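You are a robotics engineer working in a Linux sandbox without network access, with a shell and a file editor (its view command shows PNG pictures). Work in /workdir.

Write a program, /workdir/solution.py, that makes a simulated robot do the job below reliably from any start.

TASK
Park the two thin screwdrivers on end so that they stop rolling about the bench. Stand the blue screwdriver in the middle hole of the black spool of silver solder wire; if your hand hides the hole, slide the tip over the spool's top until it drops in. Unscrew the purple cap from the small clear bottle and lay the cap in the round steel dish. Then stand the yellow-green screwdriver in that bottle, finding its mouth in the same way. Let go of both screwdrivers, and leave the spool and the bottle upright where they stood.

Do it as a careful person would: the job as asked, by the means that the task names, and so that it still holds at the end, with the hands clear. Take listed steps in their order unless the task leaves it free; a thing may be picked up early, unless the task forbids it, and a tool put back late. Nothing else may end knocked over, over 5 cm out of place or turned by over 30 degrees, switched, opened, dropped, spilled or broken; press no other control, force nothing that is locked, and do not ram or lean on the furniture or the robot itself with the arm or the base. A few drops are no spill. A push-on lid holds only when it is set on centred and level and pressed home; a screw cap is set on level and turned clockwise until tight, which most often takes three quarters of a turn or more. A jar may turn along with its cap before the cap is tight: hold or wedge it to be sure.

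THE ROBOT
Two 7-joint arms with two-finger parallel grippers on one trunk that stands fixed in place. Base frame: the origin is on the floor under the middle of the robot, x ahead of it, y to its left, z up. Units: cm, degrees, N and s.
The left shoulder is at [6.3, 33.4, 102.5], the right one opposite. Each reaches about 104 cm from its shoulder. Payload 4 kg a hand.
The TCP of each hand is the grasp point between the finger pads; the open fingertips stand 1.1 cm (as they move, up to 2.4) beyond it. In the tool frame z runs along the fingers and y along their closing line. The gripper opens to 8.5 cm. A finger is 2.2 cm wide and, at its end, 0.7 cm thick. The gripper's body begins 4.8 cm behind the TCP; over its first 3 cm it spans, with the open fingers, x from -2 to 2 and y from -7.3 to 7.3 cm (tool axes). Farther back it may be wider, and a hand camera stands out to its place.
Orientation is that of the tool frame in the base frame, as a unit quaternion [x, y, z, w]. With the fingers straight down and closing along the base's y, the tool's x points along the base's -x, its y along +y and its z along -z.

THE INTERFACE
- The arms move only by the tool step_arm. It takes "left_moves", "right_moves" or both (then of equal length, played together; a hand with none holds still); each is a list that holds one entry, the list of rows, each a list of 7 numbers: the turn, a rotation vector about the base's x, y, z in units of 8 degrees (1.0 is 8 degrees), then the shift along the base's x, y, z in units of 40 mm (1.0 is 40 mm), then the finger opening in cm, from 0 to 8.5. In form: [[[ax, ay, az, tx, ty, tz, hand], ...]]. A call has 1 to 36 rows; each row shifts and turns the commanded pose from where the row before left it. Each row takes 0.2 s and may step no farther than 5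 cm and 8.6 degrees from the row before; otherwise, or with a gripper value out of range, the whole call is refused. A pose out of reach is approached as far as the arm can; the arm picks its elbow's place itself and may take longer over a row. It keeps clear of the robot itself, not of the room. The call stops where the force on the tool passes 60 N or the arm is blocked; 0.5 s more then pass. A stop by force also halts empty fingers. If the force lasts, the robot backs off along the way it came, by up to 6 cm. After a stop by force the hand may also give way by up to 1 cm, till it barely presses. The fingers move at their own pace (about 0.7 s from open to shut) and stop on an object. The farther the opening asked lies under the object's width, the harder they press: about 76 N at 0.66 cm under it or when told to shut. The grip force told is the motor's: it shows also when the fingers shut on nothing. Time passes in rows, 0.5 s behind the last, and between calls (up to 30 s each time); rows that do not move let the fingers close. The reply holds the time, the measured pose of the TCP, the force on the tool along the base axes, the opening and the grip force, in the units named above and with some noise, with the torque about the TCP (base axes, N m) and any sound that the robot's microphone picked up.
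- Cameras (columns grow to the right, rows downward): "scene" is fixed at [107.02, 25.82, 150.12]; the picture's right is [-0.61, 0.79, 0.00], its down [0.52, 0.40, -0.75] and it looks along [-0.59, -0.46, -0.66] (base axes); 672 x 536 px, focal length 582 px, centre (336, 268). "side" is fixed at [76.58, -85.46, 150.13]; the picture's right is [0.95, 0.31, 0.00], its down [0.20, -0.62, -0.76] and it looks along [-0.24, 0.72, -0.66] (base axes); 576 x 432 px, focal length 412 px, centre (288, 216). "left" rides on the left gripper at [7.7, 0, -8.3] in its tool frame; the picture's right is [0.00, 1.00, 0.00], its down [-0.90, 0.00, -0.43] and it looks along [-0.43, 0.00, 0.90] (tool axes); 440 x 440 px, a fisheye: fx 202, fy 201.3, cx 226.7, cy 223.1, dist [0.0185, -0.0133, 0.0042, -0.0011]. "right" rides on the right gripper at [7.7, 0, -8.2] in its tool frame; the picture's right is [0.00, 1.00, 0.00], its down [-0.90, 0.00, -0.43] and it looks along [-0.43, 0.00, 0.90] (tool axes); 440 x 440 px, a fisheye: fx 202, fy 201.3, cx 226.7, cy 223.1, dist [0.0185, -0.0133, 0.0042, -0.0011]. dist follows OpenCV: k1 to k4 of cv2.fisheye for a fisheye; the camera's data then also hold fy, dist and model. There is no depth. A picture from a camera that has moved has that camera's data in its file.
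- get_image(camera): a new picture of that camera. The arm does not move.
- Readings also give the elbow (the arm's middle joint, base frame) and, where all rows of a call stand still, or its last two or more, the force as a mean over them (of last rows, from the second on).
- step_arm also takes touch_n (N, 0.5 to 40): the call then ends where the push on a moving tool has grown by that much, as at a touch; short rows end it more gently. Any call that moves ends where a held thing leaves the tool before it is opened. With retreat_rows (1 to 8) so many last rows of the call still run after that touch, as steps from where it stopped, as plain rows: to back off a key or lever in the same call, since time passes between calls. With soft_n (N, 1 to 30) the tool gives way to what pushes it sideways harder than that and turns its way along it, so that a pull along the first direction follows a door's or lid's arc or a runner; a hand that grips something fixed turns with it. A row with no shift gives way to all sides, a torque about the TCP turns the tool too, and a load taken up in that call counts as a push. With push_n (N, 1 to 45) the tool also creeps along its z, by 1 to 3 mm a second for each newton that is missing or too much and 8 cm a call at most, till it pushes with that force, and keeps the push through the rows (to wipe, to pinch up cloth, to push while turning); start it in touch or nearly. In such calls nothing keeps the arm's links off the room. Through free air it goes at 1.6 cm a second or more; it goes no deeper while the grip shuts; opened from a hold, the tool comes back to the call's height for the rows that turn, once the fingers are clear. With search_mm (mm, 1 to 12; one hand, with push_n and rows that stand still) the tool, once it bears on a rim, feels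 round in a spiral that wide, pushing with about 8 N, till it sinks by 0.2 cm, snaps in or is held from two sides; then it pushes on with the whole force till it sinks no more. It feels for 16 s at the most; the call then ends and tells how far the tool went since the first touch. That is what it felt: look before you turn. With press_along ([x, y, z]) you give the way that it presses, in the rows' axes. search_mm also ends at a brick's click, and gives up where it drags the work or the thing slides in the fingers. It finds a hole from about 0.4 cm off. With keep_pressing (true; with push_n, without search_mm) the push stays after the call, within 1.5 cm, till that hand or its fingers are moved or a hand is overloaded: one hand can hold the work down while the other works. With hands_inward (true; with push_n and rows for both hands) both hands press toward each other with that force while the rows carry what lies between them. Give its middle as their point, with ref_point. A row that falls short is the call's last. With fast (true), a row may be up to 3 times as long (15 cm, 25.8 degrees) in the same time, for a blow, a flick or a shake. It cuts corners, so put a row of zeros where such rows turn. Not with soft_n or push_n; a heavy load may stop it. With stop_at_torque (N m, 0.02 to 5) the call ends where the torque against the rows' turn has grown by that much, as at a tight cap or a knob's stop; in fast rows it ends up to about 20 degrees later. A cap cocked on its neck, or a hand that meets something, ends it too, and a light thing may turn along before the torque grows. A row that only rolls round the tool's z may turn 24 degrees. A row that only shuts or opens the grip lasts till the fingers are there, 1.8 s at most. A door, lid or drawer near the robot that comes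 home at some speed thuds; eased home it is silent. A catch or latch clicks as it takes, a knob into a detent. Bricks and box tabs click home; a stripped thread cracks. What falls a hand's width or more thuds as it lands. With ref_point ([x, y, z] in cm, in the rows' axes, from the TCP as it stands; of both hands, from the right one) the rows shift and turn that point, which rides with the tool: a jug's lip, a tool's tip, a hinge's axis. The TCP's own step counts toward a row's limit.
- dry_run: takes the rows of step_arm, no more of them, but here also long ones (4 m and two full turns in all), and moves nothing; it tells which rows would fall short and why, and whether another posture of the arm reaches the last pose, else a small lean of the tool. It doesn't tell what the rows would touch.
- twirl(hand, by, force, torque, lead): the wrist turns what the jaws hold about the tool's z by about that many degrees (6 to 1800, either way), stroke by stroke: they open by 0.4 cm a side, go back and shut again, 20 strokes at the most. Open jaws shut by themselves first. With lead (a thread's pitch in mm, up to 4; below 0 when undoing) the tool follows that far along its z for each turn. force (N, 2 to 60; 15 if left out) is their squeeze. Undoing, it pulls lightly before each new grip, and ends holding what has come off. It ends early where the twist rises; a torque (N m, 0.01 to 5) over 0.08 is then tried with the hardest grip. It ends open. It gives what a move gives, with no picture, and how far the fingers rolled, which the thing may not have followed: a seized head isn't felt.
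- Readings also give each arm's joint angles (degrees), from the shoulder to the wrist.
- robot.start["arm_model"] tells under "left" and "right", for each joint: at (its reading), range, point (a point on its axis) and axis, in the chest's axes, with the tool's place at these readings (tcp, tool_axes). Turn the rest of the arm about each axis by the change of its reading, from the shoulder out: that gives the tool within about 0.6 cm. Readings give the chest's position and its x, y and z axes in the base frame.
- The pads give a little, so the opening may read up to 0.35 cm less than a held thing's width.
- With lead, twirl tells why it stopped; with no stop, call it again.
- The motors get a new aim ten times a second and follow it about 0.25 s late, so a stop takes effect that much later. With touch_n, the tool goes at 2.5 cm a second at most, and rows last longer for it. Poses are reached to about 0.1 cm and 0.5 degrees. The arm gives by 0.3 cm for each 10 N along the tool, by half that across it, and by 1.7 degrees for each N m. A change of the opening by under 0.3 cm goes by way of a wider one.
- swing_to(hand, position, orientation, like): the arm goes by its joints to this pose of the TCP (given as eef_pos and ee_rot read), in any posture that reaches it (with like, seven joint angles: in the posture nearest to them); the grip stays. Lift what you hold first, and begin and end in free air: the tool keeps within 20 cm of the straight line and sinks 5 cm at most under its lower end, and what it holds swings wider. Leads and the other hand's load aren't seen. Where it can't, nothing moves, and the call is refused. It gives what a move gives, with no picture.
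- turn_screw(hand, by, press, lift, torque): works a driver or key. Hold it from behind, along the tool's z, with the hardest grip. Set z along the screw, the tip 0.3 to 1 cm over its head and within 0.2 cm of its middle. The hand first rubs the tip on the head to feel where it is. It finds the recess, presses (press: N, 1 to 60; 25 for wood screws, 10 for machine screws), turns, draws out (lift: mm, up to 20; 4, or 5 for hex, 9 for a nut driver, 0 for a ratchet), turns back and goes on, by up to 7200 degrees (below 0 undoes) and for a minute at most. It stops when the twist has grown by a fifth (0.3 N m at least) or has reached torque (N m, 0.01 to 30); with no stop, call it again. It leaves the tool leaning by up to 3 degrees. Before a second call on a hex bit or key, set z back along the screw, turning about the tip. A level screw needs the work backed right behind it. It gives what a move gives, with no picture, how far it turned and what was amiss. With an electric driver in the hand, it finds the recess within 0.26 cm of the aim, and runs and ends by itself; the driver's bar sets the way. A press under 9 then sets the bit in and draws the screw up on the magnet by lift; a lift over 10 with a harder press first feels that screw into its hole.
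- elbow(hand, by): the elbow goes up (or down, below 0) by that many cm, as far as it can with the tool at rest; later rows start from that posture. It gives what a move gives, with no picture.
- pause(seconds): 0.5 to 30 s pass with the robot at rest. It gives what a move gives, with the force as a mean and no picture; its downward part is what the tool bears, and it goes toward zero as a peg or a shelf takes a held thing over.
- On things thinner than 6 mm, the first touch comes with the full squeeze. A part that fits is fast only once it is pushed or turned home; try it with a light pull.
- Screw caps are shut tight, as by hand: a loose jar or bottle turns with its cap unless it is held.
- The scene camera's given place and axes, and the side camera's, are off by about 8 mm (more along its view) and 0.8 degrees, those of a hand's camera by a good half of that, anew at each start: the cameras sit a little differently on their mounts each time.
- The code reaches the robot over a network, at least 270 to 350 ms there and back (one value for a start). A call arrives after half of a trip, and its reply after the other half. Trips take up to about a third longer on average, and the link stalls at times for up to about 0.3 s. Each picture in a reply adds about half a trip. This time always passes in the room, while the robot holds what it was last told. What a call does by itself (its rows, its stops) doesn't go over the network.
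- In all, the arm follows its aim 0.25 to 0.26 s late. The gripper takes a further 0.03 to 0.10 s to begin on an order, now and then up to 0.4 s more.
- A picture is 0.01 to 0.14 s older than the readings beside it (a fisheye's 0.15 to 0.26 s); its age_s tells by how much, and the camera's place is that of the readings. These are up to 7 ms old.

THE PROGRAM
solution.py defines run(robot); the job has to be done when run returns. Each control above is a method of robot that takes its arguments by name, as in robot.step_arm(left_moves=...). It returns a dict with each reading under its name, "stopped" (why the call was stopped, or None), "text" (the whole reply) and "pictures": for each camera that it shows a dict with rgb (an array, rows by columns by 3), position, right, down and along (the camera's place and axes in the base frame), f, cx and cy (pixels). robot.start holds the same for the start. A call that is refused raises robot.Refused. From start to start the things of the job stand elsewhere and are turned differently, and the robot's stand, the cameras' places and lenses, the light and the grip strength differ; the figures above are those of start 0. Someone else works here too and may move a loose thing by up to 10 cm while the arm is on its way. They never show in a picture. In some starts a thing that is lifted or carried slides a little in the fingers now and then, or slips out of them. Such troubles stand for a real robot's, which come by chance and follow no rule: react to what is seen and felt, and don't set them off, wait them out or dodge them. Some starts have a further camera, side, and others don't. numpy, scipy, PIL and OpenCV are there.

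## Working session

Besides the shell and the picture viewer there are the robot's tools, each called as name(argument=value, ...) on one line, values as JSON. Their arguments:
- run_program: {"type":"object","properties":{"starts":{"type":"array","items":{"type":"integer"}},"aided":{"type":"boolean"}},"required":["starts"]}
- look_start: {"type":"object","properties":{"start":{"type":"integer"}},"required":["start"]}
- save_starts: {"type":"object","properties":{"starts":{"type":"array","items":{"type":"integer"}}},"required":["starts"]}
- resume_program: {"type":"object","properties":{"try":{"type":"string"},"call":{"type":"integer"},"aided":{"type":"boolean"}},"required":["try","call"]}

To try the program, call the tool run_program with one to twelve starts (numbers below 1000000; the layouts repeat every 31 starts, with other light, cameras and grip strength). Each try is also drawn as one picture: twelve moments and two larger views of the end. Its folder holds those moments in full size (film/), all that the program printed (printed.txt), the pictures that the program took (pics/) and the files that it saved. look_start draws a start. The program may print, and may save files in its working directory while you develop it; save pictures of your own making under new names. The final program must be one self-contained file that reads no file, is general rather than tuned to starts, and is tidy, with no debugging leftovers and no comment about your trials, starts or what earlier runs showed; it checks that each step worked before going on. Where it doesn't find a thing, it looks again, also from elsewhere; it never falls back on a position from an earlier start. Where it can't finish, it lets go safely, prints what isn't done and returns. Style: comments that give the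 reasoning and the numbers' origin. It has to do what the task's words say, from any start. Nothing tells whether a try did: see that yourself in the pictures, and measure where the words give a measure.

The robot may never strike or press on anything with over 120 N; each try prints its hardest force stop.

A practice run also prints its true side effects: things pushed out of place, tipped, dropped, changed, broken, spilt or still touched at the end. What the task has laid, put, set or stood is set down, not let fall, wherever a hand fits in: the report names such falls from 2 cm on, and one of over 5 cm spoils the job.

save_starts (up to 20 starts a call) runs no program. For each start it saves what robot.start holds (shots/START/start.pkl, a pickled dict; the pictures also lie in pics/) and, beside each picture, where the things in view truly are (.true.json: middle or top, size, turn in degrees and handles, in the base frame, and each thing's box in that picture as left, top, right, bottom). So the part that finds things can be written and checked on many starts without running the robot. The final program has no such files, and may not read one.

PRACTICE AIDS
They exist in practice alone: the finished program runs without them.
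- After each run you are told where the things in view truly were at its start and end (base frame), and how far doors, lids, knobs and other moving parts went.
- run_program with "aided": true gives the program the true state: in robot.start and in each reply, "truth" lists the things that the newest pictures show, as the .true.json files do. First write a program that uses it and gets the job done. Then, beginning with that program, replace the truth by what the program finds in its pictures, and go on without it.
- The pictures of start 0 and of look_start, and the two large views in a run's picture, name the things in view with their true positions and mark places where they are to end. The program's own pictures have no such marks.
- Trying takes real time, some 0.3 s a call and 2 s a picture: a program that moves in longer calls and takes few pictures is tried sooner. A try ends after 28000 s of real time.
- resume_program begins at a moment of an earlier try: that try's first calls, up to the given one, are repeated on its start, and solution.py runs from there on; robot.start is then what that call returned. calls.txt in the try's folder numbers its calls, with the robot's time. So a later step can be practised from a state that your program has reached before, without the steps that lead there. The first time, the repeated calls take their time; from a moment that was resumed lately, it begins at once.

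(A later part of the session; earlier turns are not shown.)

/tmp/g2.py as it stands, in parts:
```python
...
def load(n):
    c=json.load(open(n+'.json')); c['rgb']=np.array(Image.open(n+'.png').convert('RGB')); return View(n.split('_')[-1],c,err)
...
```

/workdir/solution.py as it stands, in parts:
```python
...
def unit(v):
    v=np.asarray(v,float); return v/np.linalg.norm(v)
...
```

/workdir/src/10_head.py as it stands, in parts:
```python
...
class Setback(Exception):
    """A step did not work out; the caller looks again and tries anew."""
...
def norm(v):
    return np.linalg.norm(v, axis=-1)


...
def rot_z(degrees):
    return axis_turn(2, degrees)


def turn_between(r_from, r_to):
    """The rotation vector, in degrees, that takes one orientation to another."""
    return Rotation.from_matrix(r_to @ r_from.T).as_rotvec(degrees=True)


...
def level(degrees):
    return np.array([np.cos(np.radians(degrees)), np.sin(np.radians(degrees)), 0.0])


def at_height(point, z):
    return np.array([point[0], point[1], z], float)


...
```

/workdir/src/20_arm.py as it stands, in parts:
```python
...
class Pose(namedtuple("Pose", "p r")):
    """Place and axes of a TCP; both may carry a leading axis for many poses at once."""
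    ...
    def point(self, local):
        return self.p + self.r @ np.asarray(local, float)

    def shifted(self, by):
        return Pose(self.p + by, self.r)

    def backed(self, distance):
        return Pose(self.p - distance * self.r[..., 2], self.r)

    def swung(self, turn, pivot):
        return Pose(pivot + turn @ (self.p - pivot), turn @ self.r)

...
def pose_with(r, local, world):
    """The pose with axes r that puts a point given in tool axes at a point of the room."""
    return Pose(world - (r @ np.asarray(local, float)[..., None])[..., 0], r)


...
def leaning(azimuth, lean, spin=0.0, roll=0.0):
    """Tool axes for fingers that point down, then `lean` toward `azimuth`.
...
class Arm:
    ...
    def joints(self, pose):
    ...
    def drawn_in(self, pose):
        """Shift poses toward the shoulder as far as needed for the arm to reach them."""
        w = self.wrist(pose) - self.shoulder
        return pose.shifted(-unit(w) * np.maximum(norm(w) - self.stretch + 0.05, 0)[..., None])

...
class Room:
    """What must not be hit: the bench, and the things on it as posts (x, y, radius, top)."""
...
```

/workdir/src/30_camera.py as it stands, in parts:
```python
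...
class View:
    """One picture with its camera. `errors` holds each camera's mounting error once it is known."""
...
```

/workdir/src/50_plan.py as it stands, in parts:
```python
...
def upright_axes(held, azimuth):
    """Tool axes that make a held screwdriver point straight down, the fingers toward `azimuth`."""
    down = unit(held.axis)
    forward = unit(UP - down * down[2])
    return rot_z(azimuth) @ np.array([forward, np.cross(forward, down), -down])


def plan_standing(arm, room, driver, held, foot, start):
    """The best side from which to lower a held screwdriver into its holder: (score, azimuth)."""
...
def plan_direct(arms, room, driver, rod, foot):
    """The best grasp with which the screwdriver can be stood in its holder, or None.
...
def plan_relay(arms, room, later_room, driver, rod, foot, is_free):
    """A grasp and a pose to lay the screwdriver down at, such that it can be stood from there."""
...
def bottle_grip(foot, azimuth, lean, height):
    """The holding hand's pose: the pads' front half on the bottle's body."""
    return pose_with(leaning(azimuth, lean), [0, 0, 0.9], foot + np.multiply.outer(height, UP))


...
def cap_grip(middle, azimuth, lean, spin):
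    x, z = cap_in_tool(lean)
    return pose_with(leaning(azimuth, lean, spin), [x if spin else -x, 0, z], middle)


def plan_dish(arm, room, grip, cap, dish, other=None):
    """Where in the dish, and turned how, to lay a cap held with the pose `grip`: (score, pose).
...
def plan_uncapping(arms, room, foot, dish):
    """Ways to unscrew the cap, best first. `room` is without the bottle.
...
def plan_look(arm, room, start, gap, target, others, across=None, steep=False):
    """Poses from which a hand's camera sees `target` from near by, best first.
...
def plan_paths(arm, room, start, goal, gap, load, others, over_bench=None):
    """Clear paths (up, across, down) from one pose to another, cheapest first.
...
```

```bash
cd /workdir; cat > src/60_body.py <<'E'

# ---------------------------------------------------------------------------------- moving the robot

class Dropped(Setback):
    """What the hand held is no longer in it."""


class Body:
    """The robot's controls, with poses in place of rows."""

    def __init__(self, robot):
        self.robot = robot
        self.state = robot.start
        chest = np.array(robot.start["chest position"], float)
        self.arms = {hand: Arm(robot.start["arm_model"][hand], chest) for hand in HANDS}
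        self.opening = {hand: OPEN for hand in HANDS}
        self.load = {hand: None for hand in HANDS}  # balls in tool axes
        self.camera_errors = {}

    def pose(self, hand):
        return Pose(np.array(self.state[hand + "_eef_pos"], float),
                    Rotation.from_quat(self.state[hand + "_ee_rot"]).as_matrix())

    def gap(self, hand):
        return float(np.clip(self.state[hand + "_finger_gap"], 0, OPEN))

    def balls(self, hand):
        return self.arms[hand].balls(self.pose(hand), self.gap(hand), self.load[hand],
                                     np.array(self.state[hand + "_elbow"], float))

    def view(self, camera, picture=None):
        if picture is None:
            picture = self.robot.get_image(camera=camera)["pictures"][camera]
        return View(camera, picture, self.camera_errors, self.gap(camera) if camera in HANDS else OPEN)

    def rows(self, hand, path, step, turn):
        """Rows of even pace from the present pose along a path: at most `step` cm and `turn` degrees each."""
        start = self.pose(hand)
        p = np.vstack([start.p, path.p.reshape(-1, 3)])
        r = Rotation.from_matrix(np.concatenate([start.r[None], path.r.reshape(-1, 3, 3)]))
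        turns = (r[1:] * r[:-1].inv()).as_rotvec(degrees=True)
        effort = np.append(0, np.cumsum(np.maximum(norm(np.diff(p, axis=0)) / step, norm(turns) / turn) + 1e-6))
        at = np.interp(np.linspace(0, effort[-1], int(np.ceil(effort[-1])) + 1), effort, np.arange(len(p)))
        leg = np.minimum(at.astype(int), len(turns) - 1)
        share = (at - leg)[:, None]
        p = p[leg] + share * (p[leg + 1] - p[leg])
        r = Rotation.from_rotvec(share * turns[leg], degrees=True) * r[leg]
        # A row counts turns in units of 8 degrees and shifts in units of 4 cm.
        return np.column_stack([(r[1:] * r[:-1].inv()).as_rotvec(degrees=True) / 8, np.diff(p, axis=0) / 4,
                                np.full(len(p) - 1, self.opening[hand])]).tolist()

    def play(self, hand, rows, **options):
        """Run rows; returns why they were stopped, or None."""
        for first in range(0, len(rows), 36):
            self.state = self.robot.step_arm(**{hand + "_moves": [rows[first:first + 36]]}, **options)
            # Even the thinnest handle keeps the fingers 0.45 cm apart.
            if self.load[hand] is not None and self.gap(hand) < 0.2:
                self.load[hand] = None
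                raise Dropped(f"the {hand} hand has lost what it held")
            if self.state["stopped"]:
                return self.state["stopped"]
            if any(hand in key and "out of reach" in key for key in self.state):
                break
        return None

    def follow(self, hand, path, step=3.0, turn=7.5, touch=None, tolerance=0.6):
        """Move along a path or straight to a pose. With `touch` (N), tells whether something was met."""
        options = {} if touch is None else {"touch_n": touch}
        stopped = self.play(hand, self.rows(hand, path, step, turn), **options)
        if stopped and touch is not None:
            return True
        goal, now = Pose(path.p.reshape(-1, 3)[-1], path.r.reshape(-1, 3, 3)[-1]), self.pose(hand)
        if stopped or norm(goal.p - now.p) > tolerance or norm(turn_between(now.r, goal.r)) > 5 * tolerance:
            raise Setback(f"the {hand} hand did not get to its pose: {stopped or 'out of reach'}")
        return False

    def grip(self, hand, opening):
        """Set the opening and wait for the fingers; returns the gap they end at."""
        self.opening[hand] = float(np.clip(opening, 0, OPEN))
        if opening > self.gap(hand):
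            self.load[hand] = None
        self.play(hand, [[0.0] * 6 + [self.opening[hand]]])
        return self.gap(hand)

    def wait(self, seconds):
        self.state = self.robot.pause(seconds=seconds)

    def force(self, hand):
        """The force on the tool as a mean over a second; single readings scatter by about 0.6 N."""
        self.wait(1.0)
        return np.array(self.state[hand + "_mean force"], float)

    def can_follow(self, hand, path):
        step, turn = 3.0, 7.5
        while len(rows := self.rows(hand, path, step, turn)) > 36:
            step, turn = 1.2 * step, 1.2 * turn
        try:
            return "short" not in self.robot.dry_run(**{hand + "_moves": [rows]})["text"]
        except self.robot.Refused:
            return False

    def swing(self, hand, goal):
        """Go to a pose in free air by the joints, ending with the elbow up. Tells whether it went."""
        try:
            self.state = self.robot.swing_to(hand=hand, position=goal.p.tolist(),
                                             orientation=Rotation.from_matrix(goal.r).as_quat().tolist(),
                                             like=self.arms[hand].joints(goal).tolist())
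        except self.robot.Refused:
            return False
        return bool(norm(self.pose(hand).p - goal.p) < 1.0)

    def travel(self, hand, goal, room, over_bench):
        """Go to a pose by a clear path, if there is one that the arm can follow. Tells whether it went."""
        paths = plan_paths(self.arms[hand], room, self.pose(hand), goal, max(self.gap(hand), self.opening[hand]),
                           self.load[hand], self.balls(OTHER[hand]), over_bench)
        for path in paths:
            if self.can_follow(hand, path):
                self.follow(hand, path, *((3.5, 8.0) if self.load[hand] is None else (2.0, 6.0)))
                return True
        return False

    def park_pose(self, hand):
        """High and to the side, out of the other arm's way, with the camera on the bench."""
        arm = self.arms[hand]
        return Pose(arm.shoulder + [46, 5 * arm.side, 4], leaning(-10 * arm.side, 35))

E
cat > dev/trace.py <<'E'

# ---- development only
import pickle as _pk
np.set_printoptions(precision=2,suppress=True,linewidth=170)
class Tracer:
    def __init__(s,robot):
        s.r=robot; s.start=robot.start; s.Refused=robot.Refused; s.n=0; s.truth={}; s.pics=[]; s.last=robot.start; s.f=open('trace.txt','w'); s.note(robot.start); s.tag='start'
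        for c,p in robot.start.get('pictures',{}).items(): s.keep(c,p)
    def note(s,r):
        for t in r.get('truth',[]) or []: s.truth[t['name']]=t
    def keep(s,c,p): s.pics.append(dict(n=s.n,cam=c,pic=p,tag=s.tag,truth=dict(s.truth),state={k:v for k,v in s.last.items() if k not in('pictures','truth')}))
    def log(s,*a): print(f'[{s.n}]',*a,file=s.f,flush=True)
    def save(s): _pk.dump(s.pics,open('pics.pkl','wb'))
    def __getattr__(s,name):
        def call(**k):
            try: r=getattr(s.r,name)(**k)
            except s.r.Refused as e:
                s.n+=1; s.log(name,'REFUSED',e); raise
            s.n+=1; s.note(r)
            if name=='get_image': s.keep(k['camera'],r['pictures'][k['camera']]); s.log('  pic',len(s.pics)-1,k['camera'],s.tag)
            elif name=='dry_run':
                if 'every row' not in r['text']: s.log('  dry',r['text'])
            else:
                s.last=r; h=k.get('hand') or ('left' if 'left_moves' in k else 'right' if 'right_moves' in k else getattr(s,'h_','left')); s.h_=h
                ex=[l for l in r['text'].split('\n') if not l.startswith(('left_','right_','time','chest')) and 'joints allow' not in l]
                s.log(' ',name[:5],h[0],len(k[h+'_moves'][0]) if h+'_moves' in k else '',{a:b for a,b in k.items() if a.endswith(('_n','torque'))} or '','t',r['time'],r[h+'_eef_pos'],'F',r.get(h+'_mean force',r[h+'_ft_force']),'M',r[h+'_moment'],'g',r[h+'_finger_gap'],'q',[round(x) for x in r[h+'_joint angles']],' | '.join(ex)[:230].replace('; the commanded pose now lies on the row\'s line, as far along as the tool got',''))
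            return r
        if name=='h_': raise AttributeError
        return call
E
cat > dev/aided1.py <<'E'

def run(robot):
    tr=Tracer(robot)
    try: job(tr)
    finally: tr.save()
def job(tr):
    b=Body(tr); th=tr.truth; T={}
    for n,D in(('blue screwdriver',BLUE),('green screwdriver',GREEN)):
        ax=level(th[n]['yaw']-90); T[D]=Rod(np.array(th[n]['centre'])-ax*D.length/2,ax)
    for n,k in(('solder spool','spool'),('small clear bottle','bottle'),('steel parts dish','dish')): T[k]=at_height(th[n]['centre'],78)
    xmin=min([T[k][0] for k in('spool','bottle','dish')]+[T[k].butt[0] for k in (BLUE,GREEN)])
    ob=lambda p:(p[...,0]>xmin)&(p[...,0]<85)
    def go(h,goal,*wo):
        if not b.travel(h,goal,Room(78,T,wo),ob):
            assert b.travel(OTHER[h],b.park_pose(OTHER[h]),Room(78,T,wo),ob); assert b.travel(h,goal,Room(78,T,wo),ob)
    def pics(tag,*cams):
        tr.tag=tag
        for c in cams: b.view(c)
    for h in('right','left'): print(b.swing(h,b.park_pose(h)))
    for h in HANDS:
        s=b.arms[h].side; sh=b.arms[h].shoulder; pics('cal',h)
        for p,r in(([58,-20*s,-4],leaning(-55*s,40)),([56,-8*s,-5],leaning(0,0,-150*s)),([58,0,-4],leaning(50*s,45))):
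            go(h,Pose(sh+p,r)); pics('cal',h)
        go(h,b.park_pose(h))
    def pick(g,D):
        h=g.hand; arm=b.arms[h]; b.opening[h]=PICK_GAP
        go(h,arm.drawn_in(g.pose.shifted(PICK_RISE*UP))); pics('prepick',h)
        b.follow(h,g.pose.shifted(0.5*UP),1.0)
        t=b.follow(h,g.pose.shifted(-0.6*UP),0.07,touch=2.5); tr.log('touch',t,b.pose(h).p-g.pose.p)
        b.follow(h,g.pose,0.1)
        tr.log('gap',b.grip(h,1.6),b.grip(h,0),b.force(h)); del T[D]
        b.load[h]=np.array([[*(g.rod.butt+k*g.rod.axis),.5] for k in np.linspace(.5,D.length-.5,8)])
        b.follow(h,arm.drawn_in(g.pose.shifted(3*UP)),0.7); pics('lifted',h,'scene'); inhand(h,D,g)
    def inhand(h,D,g):
        t=tr.truth['blue screwdriver' if D is BLUE else 'green screwdriver']; P=b.pose(h)
        tr.log('inhand',t,'exp',P.point(g.rod.butt+g.rod.axis*D.length/2),P.r@g.rod.axis)
    def stand(D):
        room=Room(78,T,[D]); g=plan_direct(b.arms,room,D,T[D],T[D.holder])
        if g is None or g.score<GOOD_PLAN:
            g,spot=plan_relay(b.arms,room,room,D,T[D],T[D.holder],ob); pick(g,D); h=g.hand
            go(h,spot.shifted(2*UP)); b.follow(h,spot.shifted(-0.5*UP),0.1,touch=2.5); b.grip(h,PICK_GAP); b.follow(h,spot.shifted(5*UP),1)
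            T[D]=Rod(spot.point(g.rod.butt),spot.r@g.rod.axis); g=plan_direct(b.arms,room,D,T[D],T[D.holder])
        pick(g,D); h=g.hand; o=OTHER[h]; arm=b.arms[h]
        sc,az=plan_standing(arm,room,D,g.rod,T[D.holder],g.pose)
        top=T[D.holder]+HOLDER_HEIGHT[D.holder]*UP; tip=g.rod.butt+D.length*g.rod.axis
        hov=pose_with(upright_axes(g.rod,az),tip,top+HOVER*UP); go(h,hov); b.follow(h,hov)
        for lk in plan_look(b.arms[o],room,b.pose(o),8.5,top+3*UP,b.balls(h),hov.r[:,1]):
            if b.travel(o,lk,room,ob): break
        pics('hover',h,o,'scene','side'); inhand(h,D,g)
        down=pose_with(hov.r,tip,T[D.holder])
        t=b.follow(h,down.shifted(1.2*UP),0.3,touch=2.5)
        t=b.follow(h,down.shifted(-0.6*UP),0.07,touch=2); tr.log('bottom',t,b.pose(h).point(tip),b.force(h))
        pics('down',o); inhand(h,D,g)
        b.grip(h,2); b.grip(h,5); pics('letgo',o); b.follow(h,b.pose(h).backed(RETREAT),0.7); pics('stood',h,o,'scene','side'); inhand(h,D,g)
        b.opening[h]=8.5
        go(o,b.park_pose(o))
        t=tr.truth['blue screwdriver' if D is BLUE else 'green screwdriver']; ax=unit(T[D.holder]+1.4*UP-t['centre']); T[D]=Rod(t['centre']-ax*D.length/2,ax)
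        go(h,b.park_pose(h))
    stand(BLUE)
    foot=T['bottle']; P=plan_uncapping(b.arms,Room(78,T,['bottle']),foot,T['dish'])[0]; tr.log(P)
    H,U=P.holder,P.turner; hold=bottle_grip(foot,*P.hold); b.opening[H]=HOLD_GAP; b.opening[U]=CAP_GAP
    go(H,hold.backed(HOLD_BACK)); pics('prehold',H); b.follow(H,hold,1); tr.log('hold',b.grip(H,5.4),b.grip(H,3.5),b.force(H)); pics('hold',H)
    cap=foot+(CAP_TOP-CAP_HEIGHT/2)*UP
    g0=cap_grip(cap,P.first,P.lean,P.spin); go(U,b.arms[U].drawn_in(g0.shifted(CAP_RISE*UP))); pics('precap',U,H); b.follow(U,g0,1)
    for k in range(20):
        tr.log('capgap',b.grip(U,2.5),b.force(U))
        az=np.arange(P.first,P.first+P.stroke+1,5)
        for part in np.array_split(az,3):
            b.follow(U,cap_grip(cap,part,P.lean,P.spin),1,4); tr.log('F',b.force(U))
        pics('stroke',H); tr.log(tr.truth.get('lid'),tr.truth['small clear bottle'])
        p0=b.pose(U)
        t=b.follow(U,p0.shifted(0.8*UP),0.07,touch=5); tr.log('pull',t,b.pose(U).p-p0.p,b.force(U))
        if not t: break
        b.follow(U,p0,0.2); b.grip(U,CAP_LET_GO); b.follow(U,cap_grip(cap,az[::-1],P.lean,P.spin))
    b.follow(U,b.arms[U].drawn_in(b.pose(U).shifted(3*UP)),0.5); pics('capoff',H,U)
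    c=(cap-g0.p)@g0.r; b.load[U]=np.array([[*c,1.9]])
    b.grip(H,HOLD_GAP); b.follow(H,hold.backed(HOLD_BACK),1)
    sc,pl=plan_dish(b.arms[U],Room(78,T),b.pose(U),c,T['dish'],b.balls(H))
    go(U,pl.shifted(6.5*UP)); pics('overdish',U,H); b.follow(U,pl.shifted(1*UP),1); t=b.follow(U,pl.shifted(-.5*UP),0.07,touch=2.5); tr.log('dish',t,b.pose(U).p-pl.p)
    b.grip(U,CAP_LET_GO); b.follow(U,pl.shifted(6.5*UP),1); pics('laid',U,'scene','side')
    for h in HANDS: b.opening[h]=8.5; go(h,b.park_pose(h))
    for lk in plan_look(b.arms[U],Room(78,T),b.pose(U),8.5,foot+11*UP,b.balls(H),steep=True):
        if b.travel(U,lk,Room(78,T),ob): break
    pics('open',U); go(U,b.park_pose(U))
    stand(GREEN)
E
cat src/*.py dev/trace.py dev/aided1.py > solution.py
```

```text
(no output)
```

run_program(starts=[0], aided=true)

```text
start 0: the program crashed; ended at 186 s after 102 calls; force stops 0; side effects: rinse bottle is still touched; rinse bottle/cap is still touched; picture: runs/004_start0/film.png
truly, at the start (base frame, cm): blue screwdriver middle [69.8, 5.7, 78.5], turned 100.0 degrees; solder spool middle [67.5, -9.9, 79.4], turned -40.0 degrees; small clear bottle middle [55.7, -22.7, 83.6], turned -36.0 degrees; steel parts dish middle [64.4, -40.9, 80.1], turned 57.0 degrees; green screwdriver middle [72.2, -24.1, 78.4], turned -128.0 degrees; lid middle [55.7, -22.7, 88.6], turned -36.0 degrees
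truly, at the end (base frame, cm): blue screwdriver middle [67.3, -8.4, 83.1], turned 155.0 degrees; solder spool middle [67.5, -9.9, 79.4], turned -40.0 degrees; small clear bottle middle [55.7, -23.1, 86.0], turned -36.0 degrees; steel parts dish middle [64.4, -40.9, 80.1], turned 57.0 degrees; green screwdriver middle [72.2, -24.1, 78.4], turned -128.0 degrees; lid middle [55.7, -22.9, 91.2], turned 164.0 degrees
truly, parts that move: charger switch turns from -9 (shut) to 9 (open) degrees: -9 at the start, -9 to -9 on the way, -9 at the end; top bench drawer unit drawer slides from 0 (shut) to 273 (open) mm: 0 at the start, 0 to 0 on the way, 0 at the end
True
True
Traceback (most recent call last):
  File "solution.py", line 952, in run
    try: job(tr)
         ~~~^^^^
  File "solution.py", line 1023, in job
    b.follow(U,b.arms[U].drawn_in(b.pose(U).shifted(3*UP)),0.5); pics('capoff',H,U)
    ~~~~~~~~^^^^^^^^^^^^^^^^^^^^^^^^^^^^^^^^^^^^^^^^^^^^^^^^^^^
  File "solution.py", line 867, in follow
    raise Setback(f"the {hand} hand did not get to its pose: {stopped or 'out of reach'}")
<run_path>.Setback: the right hand did not get to its pose: out of reach
```

```bash
cd /workdir; grep -v '  pic' runs/004*/trace.txt | sed 's/, /,/g' | cut -c1-230 | head -120
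```

```text
[1]   swing r   t 7.0 [52.01,-37.98,106.49] F [-0.1,0.2,0.5] M [-0.01,-0.01,0.01] g 8.54 q [11,1,28,113,-26,37,43] 
[2]   swing l   t 13.0 [52.0,38.03,106.44] F [-1.4,-0.1,-0.4] M [0.04,0.03,0.0] g 8.54 q [-4,1,12,113,-26,37,43] 
[5]   step_ l 9  t 16.6 [63.92,12.98,98.43] F [0.4,0.0,0.4] M [-0.04,0.02,0.0] g 8.54 q [-1,29,-8,94,-45,38,81] 
[8]   step_ l 27  t 23.8 [62.04,24.98,97.51] F [-0.2,1.2,0.0] M [-0.02,-0.01,-0.01] g 8.54 q [33,45,54,67,-35,84,-135] 
[11]   step_ l 14  t 28.3 [63.98,32.95,98.41] F [-0.3,-0.2,-0.6] M [-0.01,0.02,-0.02] g 8.54 q [54,40,55,96,14,37,-73] 
[14]   step_ l 11  t 32.3 [51.96,38.02,106.51] F [0.7,0.1,0.1] M [-0.05,0.02,0.02] g 8.54 q [0,1,16,113,-26,37,43] 
[17]   step_ r 9  t 35.7 [64.13,-13.01,98.41] F [0.0,-0.7,0.5] M [-0.05,0.01,-0.04] g 8.54 q [10,29,9,94,-55,44,88] 
[20]   step_ r 27  t 42.9 [61.93,-25.05,97.5] F [-0.6,0.3,0.3] M [-0.02,0.01,-0.01] g 8.54 q [36,48,64,66,-42,88,-130] 
[23]   step_ r 14  t 47.7 [63.96,-32.94,98.46] F [-0.3,0.1,-0.7] M [0.01,0.01,-0.01] g 8.54 q [58,43,64,96,1,36,-62] 
[26]   step_ r 11  t 51.7 [51.92,-38.16,106.45] F [-0.7,-1.2,0.3] M [0.01,0.01,0.02] g 8.54 q [12,0,29,114,-26,37,44] 
[28]   step_ l 21  t 57.3 [66.43,5.16,85.48] F [0.6,0.3,-0.8] M [0.0,-0.02,0.0] g 3.18 q [21,60,-12,45,11,76,141] 
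[30]   step_ l 5  t 59.6 [66.43,5.13,80.92] F [-0.3,0.6,-0.4] M [-0.02,-0.01,-0.02] g 3.18 q [20,62,-12,48,11,71,140] 
[31]   step_ l 15 {'touch_n': 2.5} t 63.1 [66.55,5.12,80.32] F [0.2,-0.4,1.4] M [0.02,-0.01,0.01] g 3.18 q [20,63,-12,48,11,70,140] stopped in row 13 (left hand): the force on the tool changed by as much as was asked
[31] touch True [ 0.1   0.01 -0.16]
[32]   step_ l 2  t 64.3 [66.38,5.11,80.52] F [-0.8,0.1,-0.2] M [0.01,0.0,0.04] g 3.15 q [20,62,-12,48,11,70,140] 
[33]   step_ l 1  t 65.5 [66.4,5.11,80.52] F [-0.04,-0.05,0.01] M [0.0,0.01,0.04] g 1.57 q [20,62,-12,48,11,70,140] 
[34]   step_ l 1  t 67.0 [66.4,5.11,80.52] F [-0.3,-0.02,0.2] M [0.0,0.02,0.01] g 1.02 q [20,62,-12,48,11,70,140] 
[35]   pause l   t 68.8 [66.4,5.11,80.52] F [0.06,-0.14,0.13] M [-0.02,-0.04,-0.02] g 1.02 q [20,62,-12,48,11,70,140] 
[35] gap 1.57 1.02 [ 0.06 -0.14  0.13]
[36]   step_ l 5  t 70.7 [66.4,5.08,83.43] F [-0.1,-0.5,0.0] M [-0.02,-0.02,-0.02] g 1.02 q [20,61,-12,46,11,74,140] 
[38] inhand {'name': 'blue screwdriver','centre': [69.8,5.7,81.4],'size': [1.1,11.2,1.1],'yaw': 100.0,'tilt': 3,'foot_top_z': [80.7,82.0]} exp [69.75  5.68 81.47] [ 0.98  0.18 -0.  ]
[40]   step_ l 26  t 78.1 [67.68,-7.89,91.52] F [0.9,-0.2,0.5] M [0.08,0.01,-0.06] g 1.02 q [-11,86,-53,60,-48,55,127] 
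[41]   step_ l 1  t 79.1 [67.52,-7.95,91.36] F [0.4,0.3,0.8] M [0.03,0.03,0.0] g 1.02 q [-11,86,-53,60,-48,54,127] 
[43]   step_ r 11  t 82.9 [58.24,-14.59,88.95] F [0.4,-0.1,-1.2] M [0.0,0.0,0.01] g 8.54 q [84,56,65,118,44,1,-22] 
[47] inhand {'name': 'blue screwdriver','centre': [67.5,-10.0,87.9],'size': [1.1,11.2,1.1],'yaw': 177.0,'tilt': 91,'foot_top_z': [82.3,93.5]} exp [67.5  -9.88 87.95] [ 0.  0. -1.]
[48]   step_ l 11 {'touch_n': 2.5} t 88.0 [67.43,-7.98,88.12] F [0.1,-0.2,0.2] M [0.02,0.0,0.0] g 1.02 q [-10,89,-52,59,-47,56,129] 
[49]   step_ l 25 {'touch_n': 2} t 92.7 [67.43,-7.97,87.06] F [0.0,-0.1,1.1] M [0.0,0.01,0.01] g 1.02 q [-10,90,-52,58,-47,56,129] stopped in row 19 (left hand): the force on the tool changed by as much as was asked
[50]   pause l   t 94.5 [67.43,-7.97,87.06] F [-0.1,0.23,0.55] M [-0.01,0.0,0.01] g 1.02 q [-10,90,-52,58,-47,56,129] 
[50] bottom True [67.41 -9.97 78.07] [-0.1   0.23  0.55]
[51] inhand {'name': 'blue screwdriver','centre': [67.4,-10.0,83.6],'size': [1.1,11.2,1.1],'yaw': 176.0,'tilt': 91,'foot_top_z': [78.0,89.2]} exp [67.42 -9.94 83.67] [-0. -0. -1.]
[52]   step_ l 1  t 96.2 [67.43,-7.97,87.06] F [0.14,0.22,0.16] M [-0.01,-0.01,0.01] g 1.96 q [-10,90,-52,58,-47,56,128] 
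[53]   step_ l 1  t 97.7 [67.44,-7.97,87.07] F [-0.18,-0.04,-0.28] M [0.01,-0.03,0.02] g 5.04 q [-10,90,-52,58,-47,56,128] 
[55]   step_ l 11  t 101.3 [67.49,-0.91,87.04] F [0.1,0.7,0.2] M [-0.03,-0.03,-0.02] g 5.04 q [-17,89,-50,60,-45,60,128] 
[59] inhand {'name': 'blue screwdriver','centre': [67.3,-8.4,83.1],'size': [1.1,11.2,1.1],'yaw': 155.0,'tilt': 111,'foot_top_z': [77.7,88.5]} exp [67.46 -2.86 83.64] [-0.01  0.   -1.  ]
[61]   step_ r 10  t 106.7 [52.04,-38.04,106.6] F [-0.4,-0.9,-0.5] M [0.02,0.0,0.02] g 8.54 q [21,0,38,114,-26,37,43] 
[63]   step_ l 16  t 111.2 [51.91,37.98,106.55] F [0.5,0.2,-0.1] M [0.02,0.0,-0.04] g 8.52 q [-26,1,-10,113,-25,36,42] 
[63] Uncapping(score=np.float64(20.747692318659965),holder='left',hold=(np.float64(-90.0),np.float64(70.0),np.float64(5.5)),turner='right',lean=10,spin=180,first=np.float64(40.0),stroke=100.0)
[65]   step_ l 17  t 116.2 [55.67,-15.27,85.96] F [0.1,0.2,0.1] M [0.01,0.04,-0.02] g 7.53 q [-8,78,-58,86,-42,21,124] 
[67]   step_ l 7  t 119.0 [55.63,-21.96,83.83] F [0.0,-0.1,-0.2] M [-0.02,0.01,0.0] g 7.53 q [0,82,-58,79,-42,18,123] 
[68]   step_ l 1  t 120.4 [55.65,-21.92,83.87] F [-0.11,-0.15,-0.01] M [-0.02,0.0,0.02] g 5.44 q [0,82,-58,79,-42,18,123] 
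[69]   step_ l 1  t 121.8 [55.66,-21.92,83.87] F [0.12,0.17,0.2] M [0.04,-0.02,0.01] g 4.74 q [0,82,-58,79,-42,18,123] 
[70]   pause l   t 123.7 [55.65,-21.92,83.87] F [0.23,0.03,0.08] M [-0.01,-0.01,0.01] g 4.74 q [0,82,-58,79,-42,18,123] 
[70] hold 5.44 4.74 [0.23 0.03 0.08]
[73]   step_ r 20  t 129.5 [55.49,-22.84,94.14] F [-0.6,-0.8,0.0] M [0.03,0.0,0.0] g 5.44 q [45,36,60,95,-42,64,-114] 
[76]   step_ r 4  t 132.2 [55.58,-22.8,90.22] F [0.1,0.0,-0.3] M [0.02,-0.01,-0.01] g 5.44 q [44,38,57,98,-46,59,-111] 
[77]   step_ r 1  t 133.8 [55.57,-22.78,90.26] F [-0.27,0.23,0.12] M [0.02,0.0,0.02] g 3.5 q [44,38,57,98,-46,59,-111] 
[78]   pause r   t 135.6 [55.57,-22.79,90.26] F [-0.3,0.29,0.49] M [0.04,0.0,-0.04] g 3.5 q [44,38,57,98,-46,59,-111] 
[78] capgap 3.5 [-0.3   0.29  0.49]
[79]   step_ r 8  t 138.0 [55.61,-22.91,90.3] F [-0.4,2.3,0.5] M [-0.2,-0.09,-0.01] g 3.5 q [35,38,47,94,-42,63,-84] 
[80]   pause r   t 139.9 [55.59,-22.93,90.3] F [-0.75,2.43,0.22] M [-0.19,-0.12,-0.01] g 3.5 q [35,37,47,94,-42,63,-84] 
[80] F [-0.75  2.43  0.22]
[81]   step_ r 9  t 142.6 [55.73,-22.87,90.33] F [-2.1,4.0,2.9] M [0.01,-0.04,0.0] g 3.5 q [28,39,39,86,-35,70,-55] 
[82]   pause r   t 144.5 [55.73,-22.87,90.33] F [-1.93,2.62,2.18] M [-0.02,-0.05,-0.06] g 3.5 q [28,39,39,86,-35,70,-55] 
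[82] F [-1.93  2.62  2.18]
[83]   step_ r 9  t 147.1 [55.82,-22.83,90.36] F [-2.7,2.6,4.6] M [0.0,0.01,-0.03] g 3.5 q [24,41,30,79,-27,75,-29] 
[84]   pause r   t 148.9 [55.82,-22.83,90.36] F [-2.3,2.07,4.06] M [0.01,0.04,-0.02] g 3.5 q [24,41,30,79,-27,75,-29] 
[84] F [-2.3   2.07  4.06]
[85] {'name': 'lid','centre': [55.7,-22.8,88.7],'size': [3.6,3.6,1.9],'yaw': 64.0,'tilt': 0,'foot_top_z': [87.7,89.7]} {'name': 'small clear bottle','centre': [55.7,-22.8,83.6],'size': [4.8,4.8,11.2],'yaw': -36.0,'tilt': 0,'foot_t
[86]   step_ r 12 {'touch_n': 5} t 152.7 [55.82,-22.87,90.59] F [-0.6,1.3,-0.5] M [0.01,-0.02,0.01] g 3.5 q [24,41,30,79,-27,75,-29] stopped in row 12 (right hand): the force on the tool changed by as much as was asked
[87]   pause r   t 154.6 [55.82,-22.85,90.61] F [-0.22,-0.1,-0.17] M [-0.02,-0.06,-0.01] g 3.5 q [24,41,31,79,-27,75,-29] 
[87] pull True [ 0.   -0.04  0.23] [-0.22 -0.1  -0.17]
[88]   step_ r 2  t 155.8 [55.82,-22.85,90.51] F [-0.8,-0.6,2.6] M [-0.1,0.19,0.0] g 3.5 q [24,41,30,79,-27,74,-29] 
[89]   step_ r 1  t 157.5 [55.86,-22.9,90.38] F [-0.58,-0.34,1.23] M [0.01,0.0,-0.02] g 4.57 q [24,41,30,79,-27,74,-29] 
[90]   step_ r 14  t 161.1 [55.53,-22.76,90.28] F [0.3,-0.2,0.0] M [-0.04,0.01,0.0] g 4.57 q [43,37,55,99,-45,58,-112] 
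[91]   step_ r 1  t 162.6 [55.58,-22.82,90.32] F [0.75,-0.83,0.14] M [-0.05,-0.06,0.0] g 3.47 q [43,37,55,99,-45,58,-111] 
[92]   pause r   t 164.4 [55.58,-22.81,90.32] F [1.46,-1.51,0.83] M [-0.05,-0.05,0.03] g 3.47 q [43,37,55,99,-45,58,-111] 
[92] capgap 3.47 [ 1.46 -1.51  0.83]
[93]   step_ r 8  t 166.8 [55.68,-22.89,90.31] F [2.0,-0.1,3.6] M [0.2,-0.14,-0.02] g 3.47 q [34,37,46,94,-41,62,-85] 
[94]   pause r   t 168.7 [55.64,-22.87,90.33] F [2.49,-0.47,2.5] M [0.17,-0.17,-0.05] g 3.47 q [34,37,46,94,-40,62,-85] 
[94] F [ 2.49 -0.47  2.5 ]
[95]   step_ r 9  t 171.5 [55.75,-22.87,90.42] F [2.7,0.8,3.8] M [0.26,0.09,-0.04] g 3.47 q [28,39,37,86,-34,69,-56] 
[96]   pause r   t 173.3 [55.71,-22.88,90.35] F [2.18,0.32,4.33] M [0.25,0.04,-0.04] g 3.47 q [28,39,37,86,-34,69,-56] 
[96] F [2.18 0.32 4.33]
[97]   step_ r 9  t 176.0 [55.8,-22.87,90.34] F [0.2,0.6,5.9] M [0.22,0.23,-0.04] g 3.47 q [23,41,29,79,-26,74,-30] 
[98]   pause r   t 177.9 [55.79,-22.88,90.34] F [0.16,0.67,5.22] M [0.16,0.18,-0.08] g 3.47 q [23,41,29,79,-26,74,-30] 
[98] F [0.16 0.67 5.22]
[99] {'name': 'lid','centre': [55.7,-22.8,88.9],'size': [3.6,3.6,1.9],'yaw': 164.0,'tilt': 1,'foot_top_z': [88.0,89.9]} {'name': 'small clear bottle','centre': [55.7,-22.8,83.7],'size': [4.8,4.8,11.2],'yaw': -36.0,'tilt': 0,'foot_
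[100]   step_ r 12 {'touch_n': 5} t 181.6 [55.83,-22.82,90.76] F [0.3,0.0,-4.6] M [0.12,0.18,0.02] g 3.47 q [23,40,29,79,-25,74,-30] 
[101]   pause r   t 183.5 [55.84,-22.8,90.78] F [0.67,-0.06,-4.25] M [0.09,0.18,0.0] g 3.47 q [23,40,29,79,-25,75,-30] 
[101] pull False [0.04 0.06 0.42] [ 0.67 -0.06 -4.25]
[102]   step_ r 7  t 185.7 [55.75,-22.95,92.64] F [2.6,-1.9,-27.5] M [-0.22,-0.15,-0.03] g 3.47 q [24,40,31,77,-25,77,-31] 
```

```bash
cd /workdir; python3 - <<'E'
p='dev/aided1.py'; s=open(p).read()
a=s.index("        tr.log('capgap'"); b=s.index("    b.follow(U,b.arms[U].drawn_in(b.pose(U).shifted(3*UP))")
s=s[:a]+'''        b.grip(U,2.5); p0=b.pose(U)
        an=np.arange(0,P.stroke+1,5); ps=[p0.swung(rot_z(x),cap).shifted(UP*0.35*x/360) for x in an]
        b.follow(U,Pose(np.array([q.p for q in ps]),np.array([q.r for q in ps])),1,6)
        pics('stroke',H); tr.log(tr.truth.get('lid'),tr.truth['small clear bottle']['centre'],b.pose(H).p,b.force(U))
        p1=b.pose(U); up=0; t=False
        while up<1.2:
            b.follow(U,b.pose(U).shifted(0.3*UP),0.15); up+=0.3
            if b.force(U)[2]<-3: t=True; break
        if not t: break
        b.follow(U,b.pose(U).shifted(-up*UP),0.3); b.grip(U,CAP_LET_GO); cap=cap+UP*0.35*P.stroke/360; g0=cap_grip(cap,P.first,P.lean,P.spin)
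        b.follow(U,cap_grip(cap,P.first+an[::-1],P.lean,P.spin))
'''+s[b:]
open(p,'w').write(s)
s=s.replace("    for h in('right','left'): print","    for h in(): print").replace("    for h in HANDS:\n        s=b.arms","    for h in ():\n        s=b.arms")
s=s.replace("    stand(BLUE)\n","    ax=unit(T['spool']+1.4*UP-[67.3,-8.4,83.1]); T[BLUE]=Rod([67.3,-8.4,83.1]-ax*5.6,ax)\n")
s=s.replace("b=Body(tr); th","tr.start['arm_model']=AM; b=Body(tr); b.view('scene'); b.view('side'); th")
import pickle
open('/tmp/res.py','w').write(s+'\nAM='+repr(pickle.load(open('shots/0/start.pkl','rb'))['arm_model']))
E
cat src/*.py dev/trace.py /tmp/res.py > solution.py
```

```text
(no output)
```

resume_program(try="runs/004_start0", call=63, aided=true)

```text
start 0: the program ran to its end; ended at 296 s after 108 calls; force stops 0; side effects: none; picture: runs/005_start0/film.png
truly, at the start (base frame, cm): blue screwdriver middle [69.8, 5.7, 78.5], turned 100.0 degrees; solder spool middle [67.5, -9.9, 79.4], turned -40.0 degrees; small clear bottle middle [55.7, -22.7, 83.6], turned -36.0 degrees; steel parts dish middle [64.4, -40.9, 80.1], turned 57.0 degrees; green screwdriver middle [72.2, -24.1, 78.4], turned -128.0 degrees; lid middle [55.7, -22.7, 88.6], turned -36.0 degrees
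truly, at the end (base frame, cm): blue screwdriver middle [67.3, -8.4, 83.1], turned 155.0 degrees; solder spool middle [67.5, -9.9, 79.4], turned -40.0 degrees; small clear bottle middle [55.7, -22.7, 83.6], turned -36.0 degrees; steel parts dish middle [64.4, -40.9, 80.1], turned 57.0 degrees; green screwdriver middle [55.4, -22.4, 85.1], turned -151.0 degrees; lid middle [64.3, -40.9, 79.3], turned -111.0 degrees; usb plug middle [84.6, 66.5, 110.0], turned 108.0 degrees; earbud middle [86.7, 65.3, 112.1], turned 130.0 degrees
truly, parts that move: charger switch turns from -9 (shut) to 9 (open) degrees: -9 at the start, -9 to -9 on the way, -9 at the end; top bench drawer unit drawer slides from 0 (shut) to 273 (open) mm: 0 at the start, 0 to 0 on the way, 0 at the end
```

```bash
cd /workdir; grep -v '  pic\|  pause' runs/005*/trace.txt | sed 's/, /,/g; s/q \[[^]]*\]//' | cut -c1-200 | tail -n +9 | head -120
```

```text
[16]   step_ r 1  t 135.0 [55.58,-22.82,90.28] F [0.12,0.04,0.41] M [0.02,-0.01,-0.01] g 3.52  
[17]   step_ r 17  t 139.3 [55.83,-22.83,90.41] F [-0.7,0.5,0.1] M [0.03,-0.05,-0.05] g 3.52  
[19] {'name': 'lid','centre': [55.7,-22.7,88.7],'size': [3.6,3.6,1.9],'yaw': 64.0,'tilt': 0,'foot_top_z': [87.7,89.7]} [55.7,-22.7,83.6] [ 55.72 -21.86  83.94] [-0.76  0.25  0.08]
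[20]   step_ r 3  t 143.1 [55.85,-22.77,90.6] F [-1.1,-0.3,-3.5] M [-0.06,-0.04,0.02] g 3.52  
[22]   step_ r 2  t 146.1 [55.82,-22.83,90.39] F [-0.9,1.2,-0.9] M [-0.01,0.02,-0.02] g 3.52  
[23]   step_ r 1  t 147.8 [55.83,-22.84,90.47] F [-0.42,-0.03,-0.84] M [0.0,-0.02,0.0] g 4.56  
[24]   step_ r 14  t 151.5 [55.54,-22.83,90.42] F [0.7,-0.2,0.1] M [-0.03,0.01,0.02] g 4.56  
[25]   step_ r 1  t 152.9 [55.58,-22.88,90.43] F [-0.31,0.42,0.43] M [0.01,0.03,0.0] g 3.52  
[26]   step_ r 17  t 157.2 [55.83,-22.84,90.54] F [-1.5,-0.5,-0.2] M [-0.02,0.02,0.02] g 3.52  
[28] {'name': 'lid','centre': [55.7,-22.7,88.8],'size': [3.6,3.6,1.9],'yaw': 164.0,'tilt': 0,'foot_top_z': [87.9,89.8]} [55.7,-22.7,83.6] [ 55.68 -21.83  83.94] [-0.63 -0.62 -0.13]
[29]   step_ r 3  t 160.9 [55.87,-22.72,90.67] F [-0.5,-2.3,-3.3] M [-0.1,-0.01,-0.01] g 3.52  
[31]   step_ r 2  t 163.9 [55.86,-22.78,90.55] F [-1.2,-0.8,1.1] M [-0.05,0.0,-0.01] g 3.52  
[32]   step_ r 1  t 165.2 [55.86,-22.72,90.54] F [-0.43,-0.27,-0.05] M [0.01,0.0,0.03] g 4.55  
[33]   step_ r 14  t 169.0 [55.54,-22.83,90.41] F [-0.8,0.0,0.1] M [-0.01,-0.02,0.02] g 4.55  
[34]   step_ r 1  t 170.5 [55.54,-22.83,90.53] F [0.02,-0.11,-0.02] M [-0.02,0.01,-0.03] g 3.52  
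[35]   step_ r 17  t 174.8 [55.84,-22.84,90.62] F [-0.1,0.4,-0.4] M [-0.03,0.0,0.01] g 3.52  
[37] {'name': 'lid','centre': [55.7,-22.7,88.9],'size': [3.6,3.6,1.9],'yaw': -97.0,'tilt': 0,'foot_top_z': [88.0,89.9]} [55.7,-22.7,83.6] [ 55.67 -21.86  83.94] [ 0.07 -0.03 -0.28]
[38]   step_ r 3  t 178.5 [55.85,-22.85,90.99] F [0.0,-0.7,-0.8] M [-0.01,0.0,-0.01] g 3.52  
[40]   step_ r 3  t 181.8 [55.83,-22.84,91.19] F [-0.1,0.3,0.9] M [-0.01,0.01,-0.01] g 3.52  
[42]   step_ r 3  t 185.2 [55.88,-22.77,91.56] F [-0.8,0.4,-0.1] M [0.0,-0.01,-0.01] g 3.52  
[44]   step_ r 3  t 188.4 [55.88,-22.79,91.86] F [0.2,-0.3,0.0] M [0.04,0.0,0.01] g 3.52  
[46]   step_ r 7  t 192.5 [55.88,-22.82,94.86] F [-0.4,-0.6,-0.1] M [0.01,0.01,0.0] g 3.52  
[49]   step_ l 1  t 194.9 [55.67,-21.86,83.94] F [0.05,-0.04,-0.05] M [0.01,0.01,-0.03] g 7.58  
[50]   step_ l 7  t 197.2 [55.69,-15.22,86.19] F [0.1,-0.1,-0.1] M [-0.04,0.01,-0.03] g 7.58  
[52]   step_ r 14  t 201.3 [64.61,-41.14,87.26] F [-0.5,0.2,1.3] M [-0.01,0.02,-0.03] g 3.52  
[55]   step_ r 6  t 204.3 [64.42,-41.02,81.58] F [0.3,-0.4,0.5] M [0.02,0.0,0.0] g 3.52  
[56]   step_ r 21 {'touch_n': 2.5} t 207.7 [64.38,-41.06,81.08] F [0.1,-0.4,0.2] M [0.0,-0.03,-0.04] g 3.52  stopped in row 13 (right hand): the force on the tool changed by as much as was asked
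[56] dish True [-0.14  0.02  0.4 ]
[57]   step_ r 1  t 209.0 [64.38,-41.06,81.08] F [0.18,-0.07,0.01] M [0.01,-0.02,0.02] g 4.61  
[58]   step_ r 7  t 211.2 [64.58,-41.1,87.16] F [0.3,-0.4,-0.5] M [0.01,0.0,0.02] g 4.61  
[63]   step_ l 17  t 217.4 [51.95,38.11,106.44] F [-1.1,0.7,1.5] M [0.02,0.0,-0.02] g 8.5  
[65]   step_ r 11  t 221.0 [51.85,-38.11,106.49] F [-2.1,-1.4,0.3] M [0.02,0.02,-0.01] g 8.47  
[67]   step_ r 5  t 223.3 [53.24,-24.62,96.16] F [-0.6,-0.6,0.3] M [0.02,-0.03,0.03] g 8.47  
[70]   step_ r 5  t 226.8 [52.17,-37.92,106.51] F [-0.6,-0.7,0.4] M [0.01,0.0,-0.02] g 8.47  
[72]   step_ r 10  t 231.0 [76.15,-27.26,85.61] F [0.0,1.4,0.0] M [-0.03,-0.01,0.0] g 3.23  
[74]   step_ r 5  t 233.5 [76.16,-27.23,80.92] F [0.3,-0.1,-0.5] M [-0.01,0.01,-0.01] g 3.23  
[75]   step_ r 15 {'touch_n': 2.5} t 236.8 [76.23,-27.28,80.33] F [0.6,-0.8,1.4] M [0.02,0.0,-0.04] g 3.23  stopped in row 13 (right hand): the force on the tool changed by as much as was asked
[75] touch True [ 0.05 -0.07 -0.15]
[76]   step_ r 2  t 238.1 [76.09,-27.2,80.44] F [-0.6,-0.1,0.2] M [0.01,0.04,0.02] g 3.23  
[77]   step_ r 1  t 239.4 [76.1,-27.23,80.44] F [-0.07,0.13,-0.24] M [-0.02,-0.02,-0.02] g 1.58  
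[78]   step_ r 1  t 240.8 [76.1,-27.22,80.44] F [-0.2,-0.01,-0.08] M [0.0,0.01,0.0] g 0.75  
[79] gap 1.58 0.75 [ 0.    0.18 -0.04]
[80]   step_ r 5  t 244.7 [76.26,-27.27,83.48] F [0.4,0.2,0.2] M [0.03,0.0,-0.02] g 0.75  
[82] inhand {'name': 'green screwdriver','centre': [72.3,-24.1,81.4],'size': [0.8,13.5,0.8],'yaw': -128.0,'tilt': 1,'foot_top_z': [80.9,81.9]} exp [ 72.28 -24.16  81.41] [-0.79  0.62  0.  ]
[84]   step_ r 30  t 252.9 [54.63,-20.75,102.49] F [0.2,-0.6,-0.3] M [0.01,0.03,-0.01] g 0.75  
[85]   step_ r 1  t 253.9 [54.6,-20.91,102.53] F [0.6,-0.6,-0.8] M [-0.02,-0.02,0.02] g 0.75  
[87]   step_ l 15  t 258.3 [64.76,-8.63,94.49] F [0.4,1.5,0.6] M [0.03,-0.01,-0.02] g 8.5  
[91] inhand {'name': 'green screwdriver','centre': [55.7,-22.7,97.5],'size': [0.8,13.5,0.8],'yaw': -150.0,'tilt': 91,'foot_top_z': [90.8,104.3]} exp [ 55.73 -22.74  97.49] [ 0. -0. -1.]
[92]   step_ r 36 {'touch_n': 2.5} t 268.3 [54.62,-20.96,91.71] F [0.8,0.2,1.0] M [0.01,0.0,-0.01] g 0.75  
[93]   step_ r 3 {'touch_n': 2.5} t 269.8 [54.59,-20.97,90.83] F [0.4,-0.9,-0.6] M [-0.02,-0.04,0.01] g 0.75  
[94]   step_ r 24 {'touch_n': 2} t 272.9 [54.59,-20.93,90.29] F [-0.4,-0.2,0.9] M [0.03,-0.02,0.03] g 0.75  stopped in row 11 (right hand): the force on the tool changed by as much as was asked
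[95] bottom True [ 55.63 -22.74  78.49] [-0.08  0.28 -0.06]
[96] inhand {'name': 'green screwdriver','centre': [55.7,-22.8,85.3],'size': [0.8,13.5,0.8],'yaw': -151.0,'tilt': 91,'foot_top_z': [78.5,92.1]} exp [ 55.63 -22.75  85.24] [ 0. -0. -1.]
[97]   step_ r 1  t 276.5 [54.6,-20.93,90.3] F [0.08,-0.01,0.15] M [0.01,0.02,-0.01] g 2.04  
[98]   step_ r 1  t 278.2 [54.6,-20.94,90.3] F [0.15,0.02,0.27] M [-0.04,-0.01,0.04] g 5.04  
[100]   step_ r 11  t 281.8 [51.12,-14.88,90.27] F [-0.3,-1.6,-0.6] M [0.01,0.01,0.01] g 5.04  
[104] inhand {'name': 'green screwdriver','centre': [55.4,-22.4,85.1],'size': [0.8,13.5,0.8],'yaw': -151.0,'tilt': 95,'foot_top_z': [78.4,91.9]} exp [ 52.13 -16.65  85.2 ] [-0.    0.01 -1.  ]
[106]   step_ l 15  t 288.8 [51.99,37.83,106.36] F [0.5,0.5,0.7] M [-0.02,0.03,0.01] g 8.5  
[108]   step_ r 27  t 295.5 [51.94,-38.09,106.48] F [0.5,0.3,0.0] M [0.0,-0.03,0.01] g 8.51  
```

```bash
cd /workdir; cat > dev/show.py <<'E'
import sys,pickle,glob,numpy as np,cv2
# show.py out cols size run:idx|tag[/cam] ...
out,cols,size=sys.argv[1],int(sys.argv[2]),int(sys.argv[3]); ims=[]; C={}
for a in sys.argv[4:]:
    r,sel=a.split(':')
    if r not in C: C[r]=pickle.load(open(glob.glob(f'/workdir/runs/{int(r):03d}_*/pics.pkl')[0],'rb'))
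    for s in sel.split(','):
        for i,p in enumerate(C[r]):
            if s in(str(i),p['tag'],p['tag']+'/'+p['cam']):
                im=p['pic']['rgb']; k=size/im.shape[1]; im=cv2.resize(im,None,fx=k,fy=k,interpolation=cv2.INTER_CUBIC)
                o=np.zeros((size,size,3),np.uint8); o[:im.shape[0]]=im[:size,:size]; cv2.putText(o,f"{r}:{i} {p['cam']} {p['tag']}",(2,12),0,.45,(255,255,0)); ims.append(o)
while len(ims)%cols: ims.append(ims[0]*0)
cv2.imwrite(out,np.vstack([np.hstack(ims[i:i+cols]) for i in range(0,len(ims),cols)])[...,::-1])
E
python3 dev/show.py pics/a.png 4 490 4:hover/left,hover/right,stood/left,prehold,precap/right 5:capoff/left,laid/right,open,hover/right,hover/left,stood/right,laid/scene
```

```text
(no output)
```

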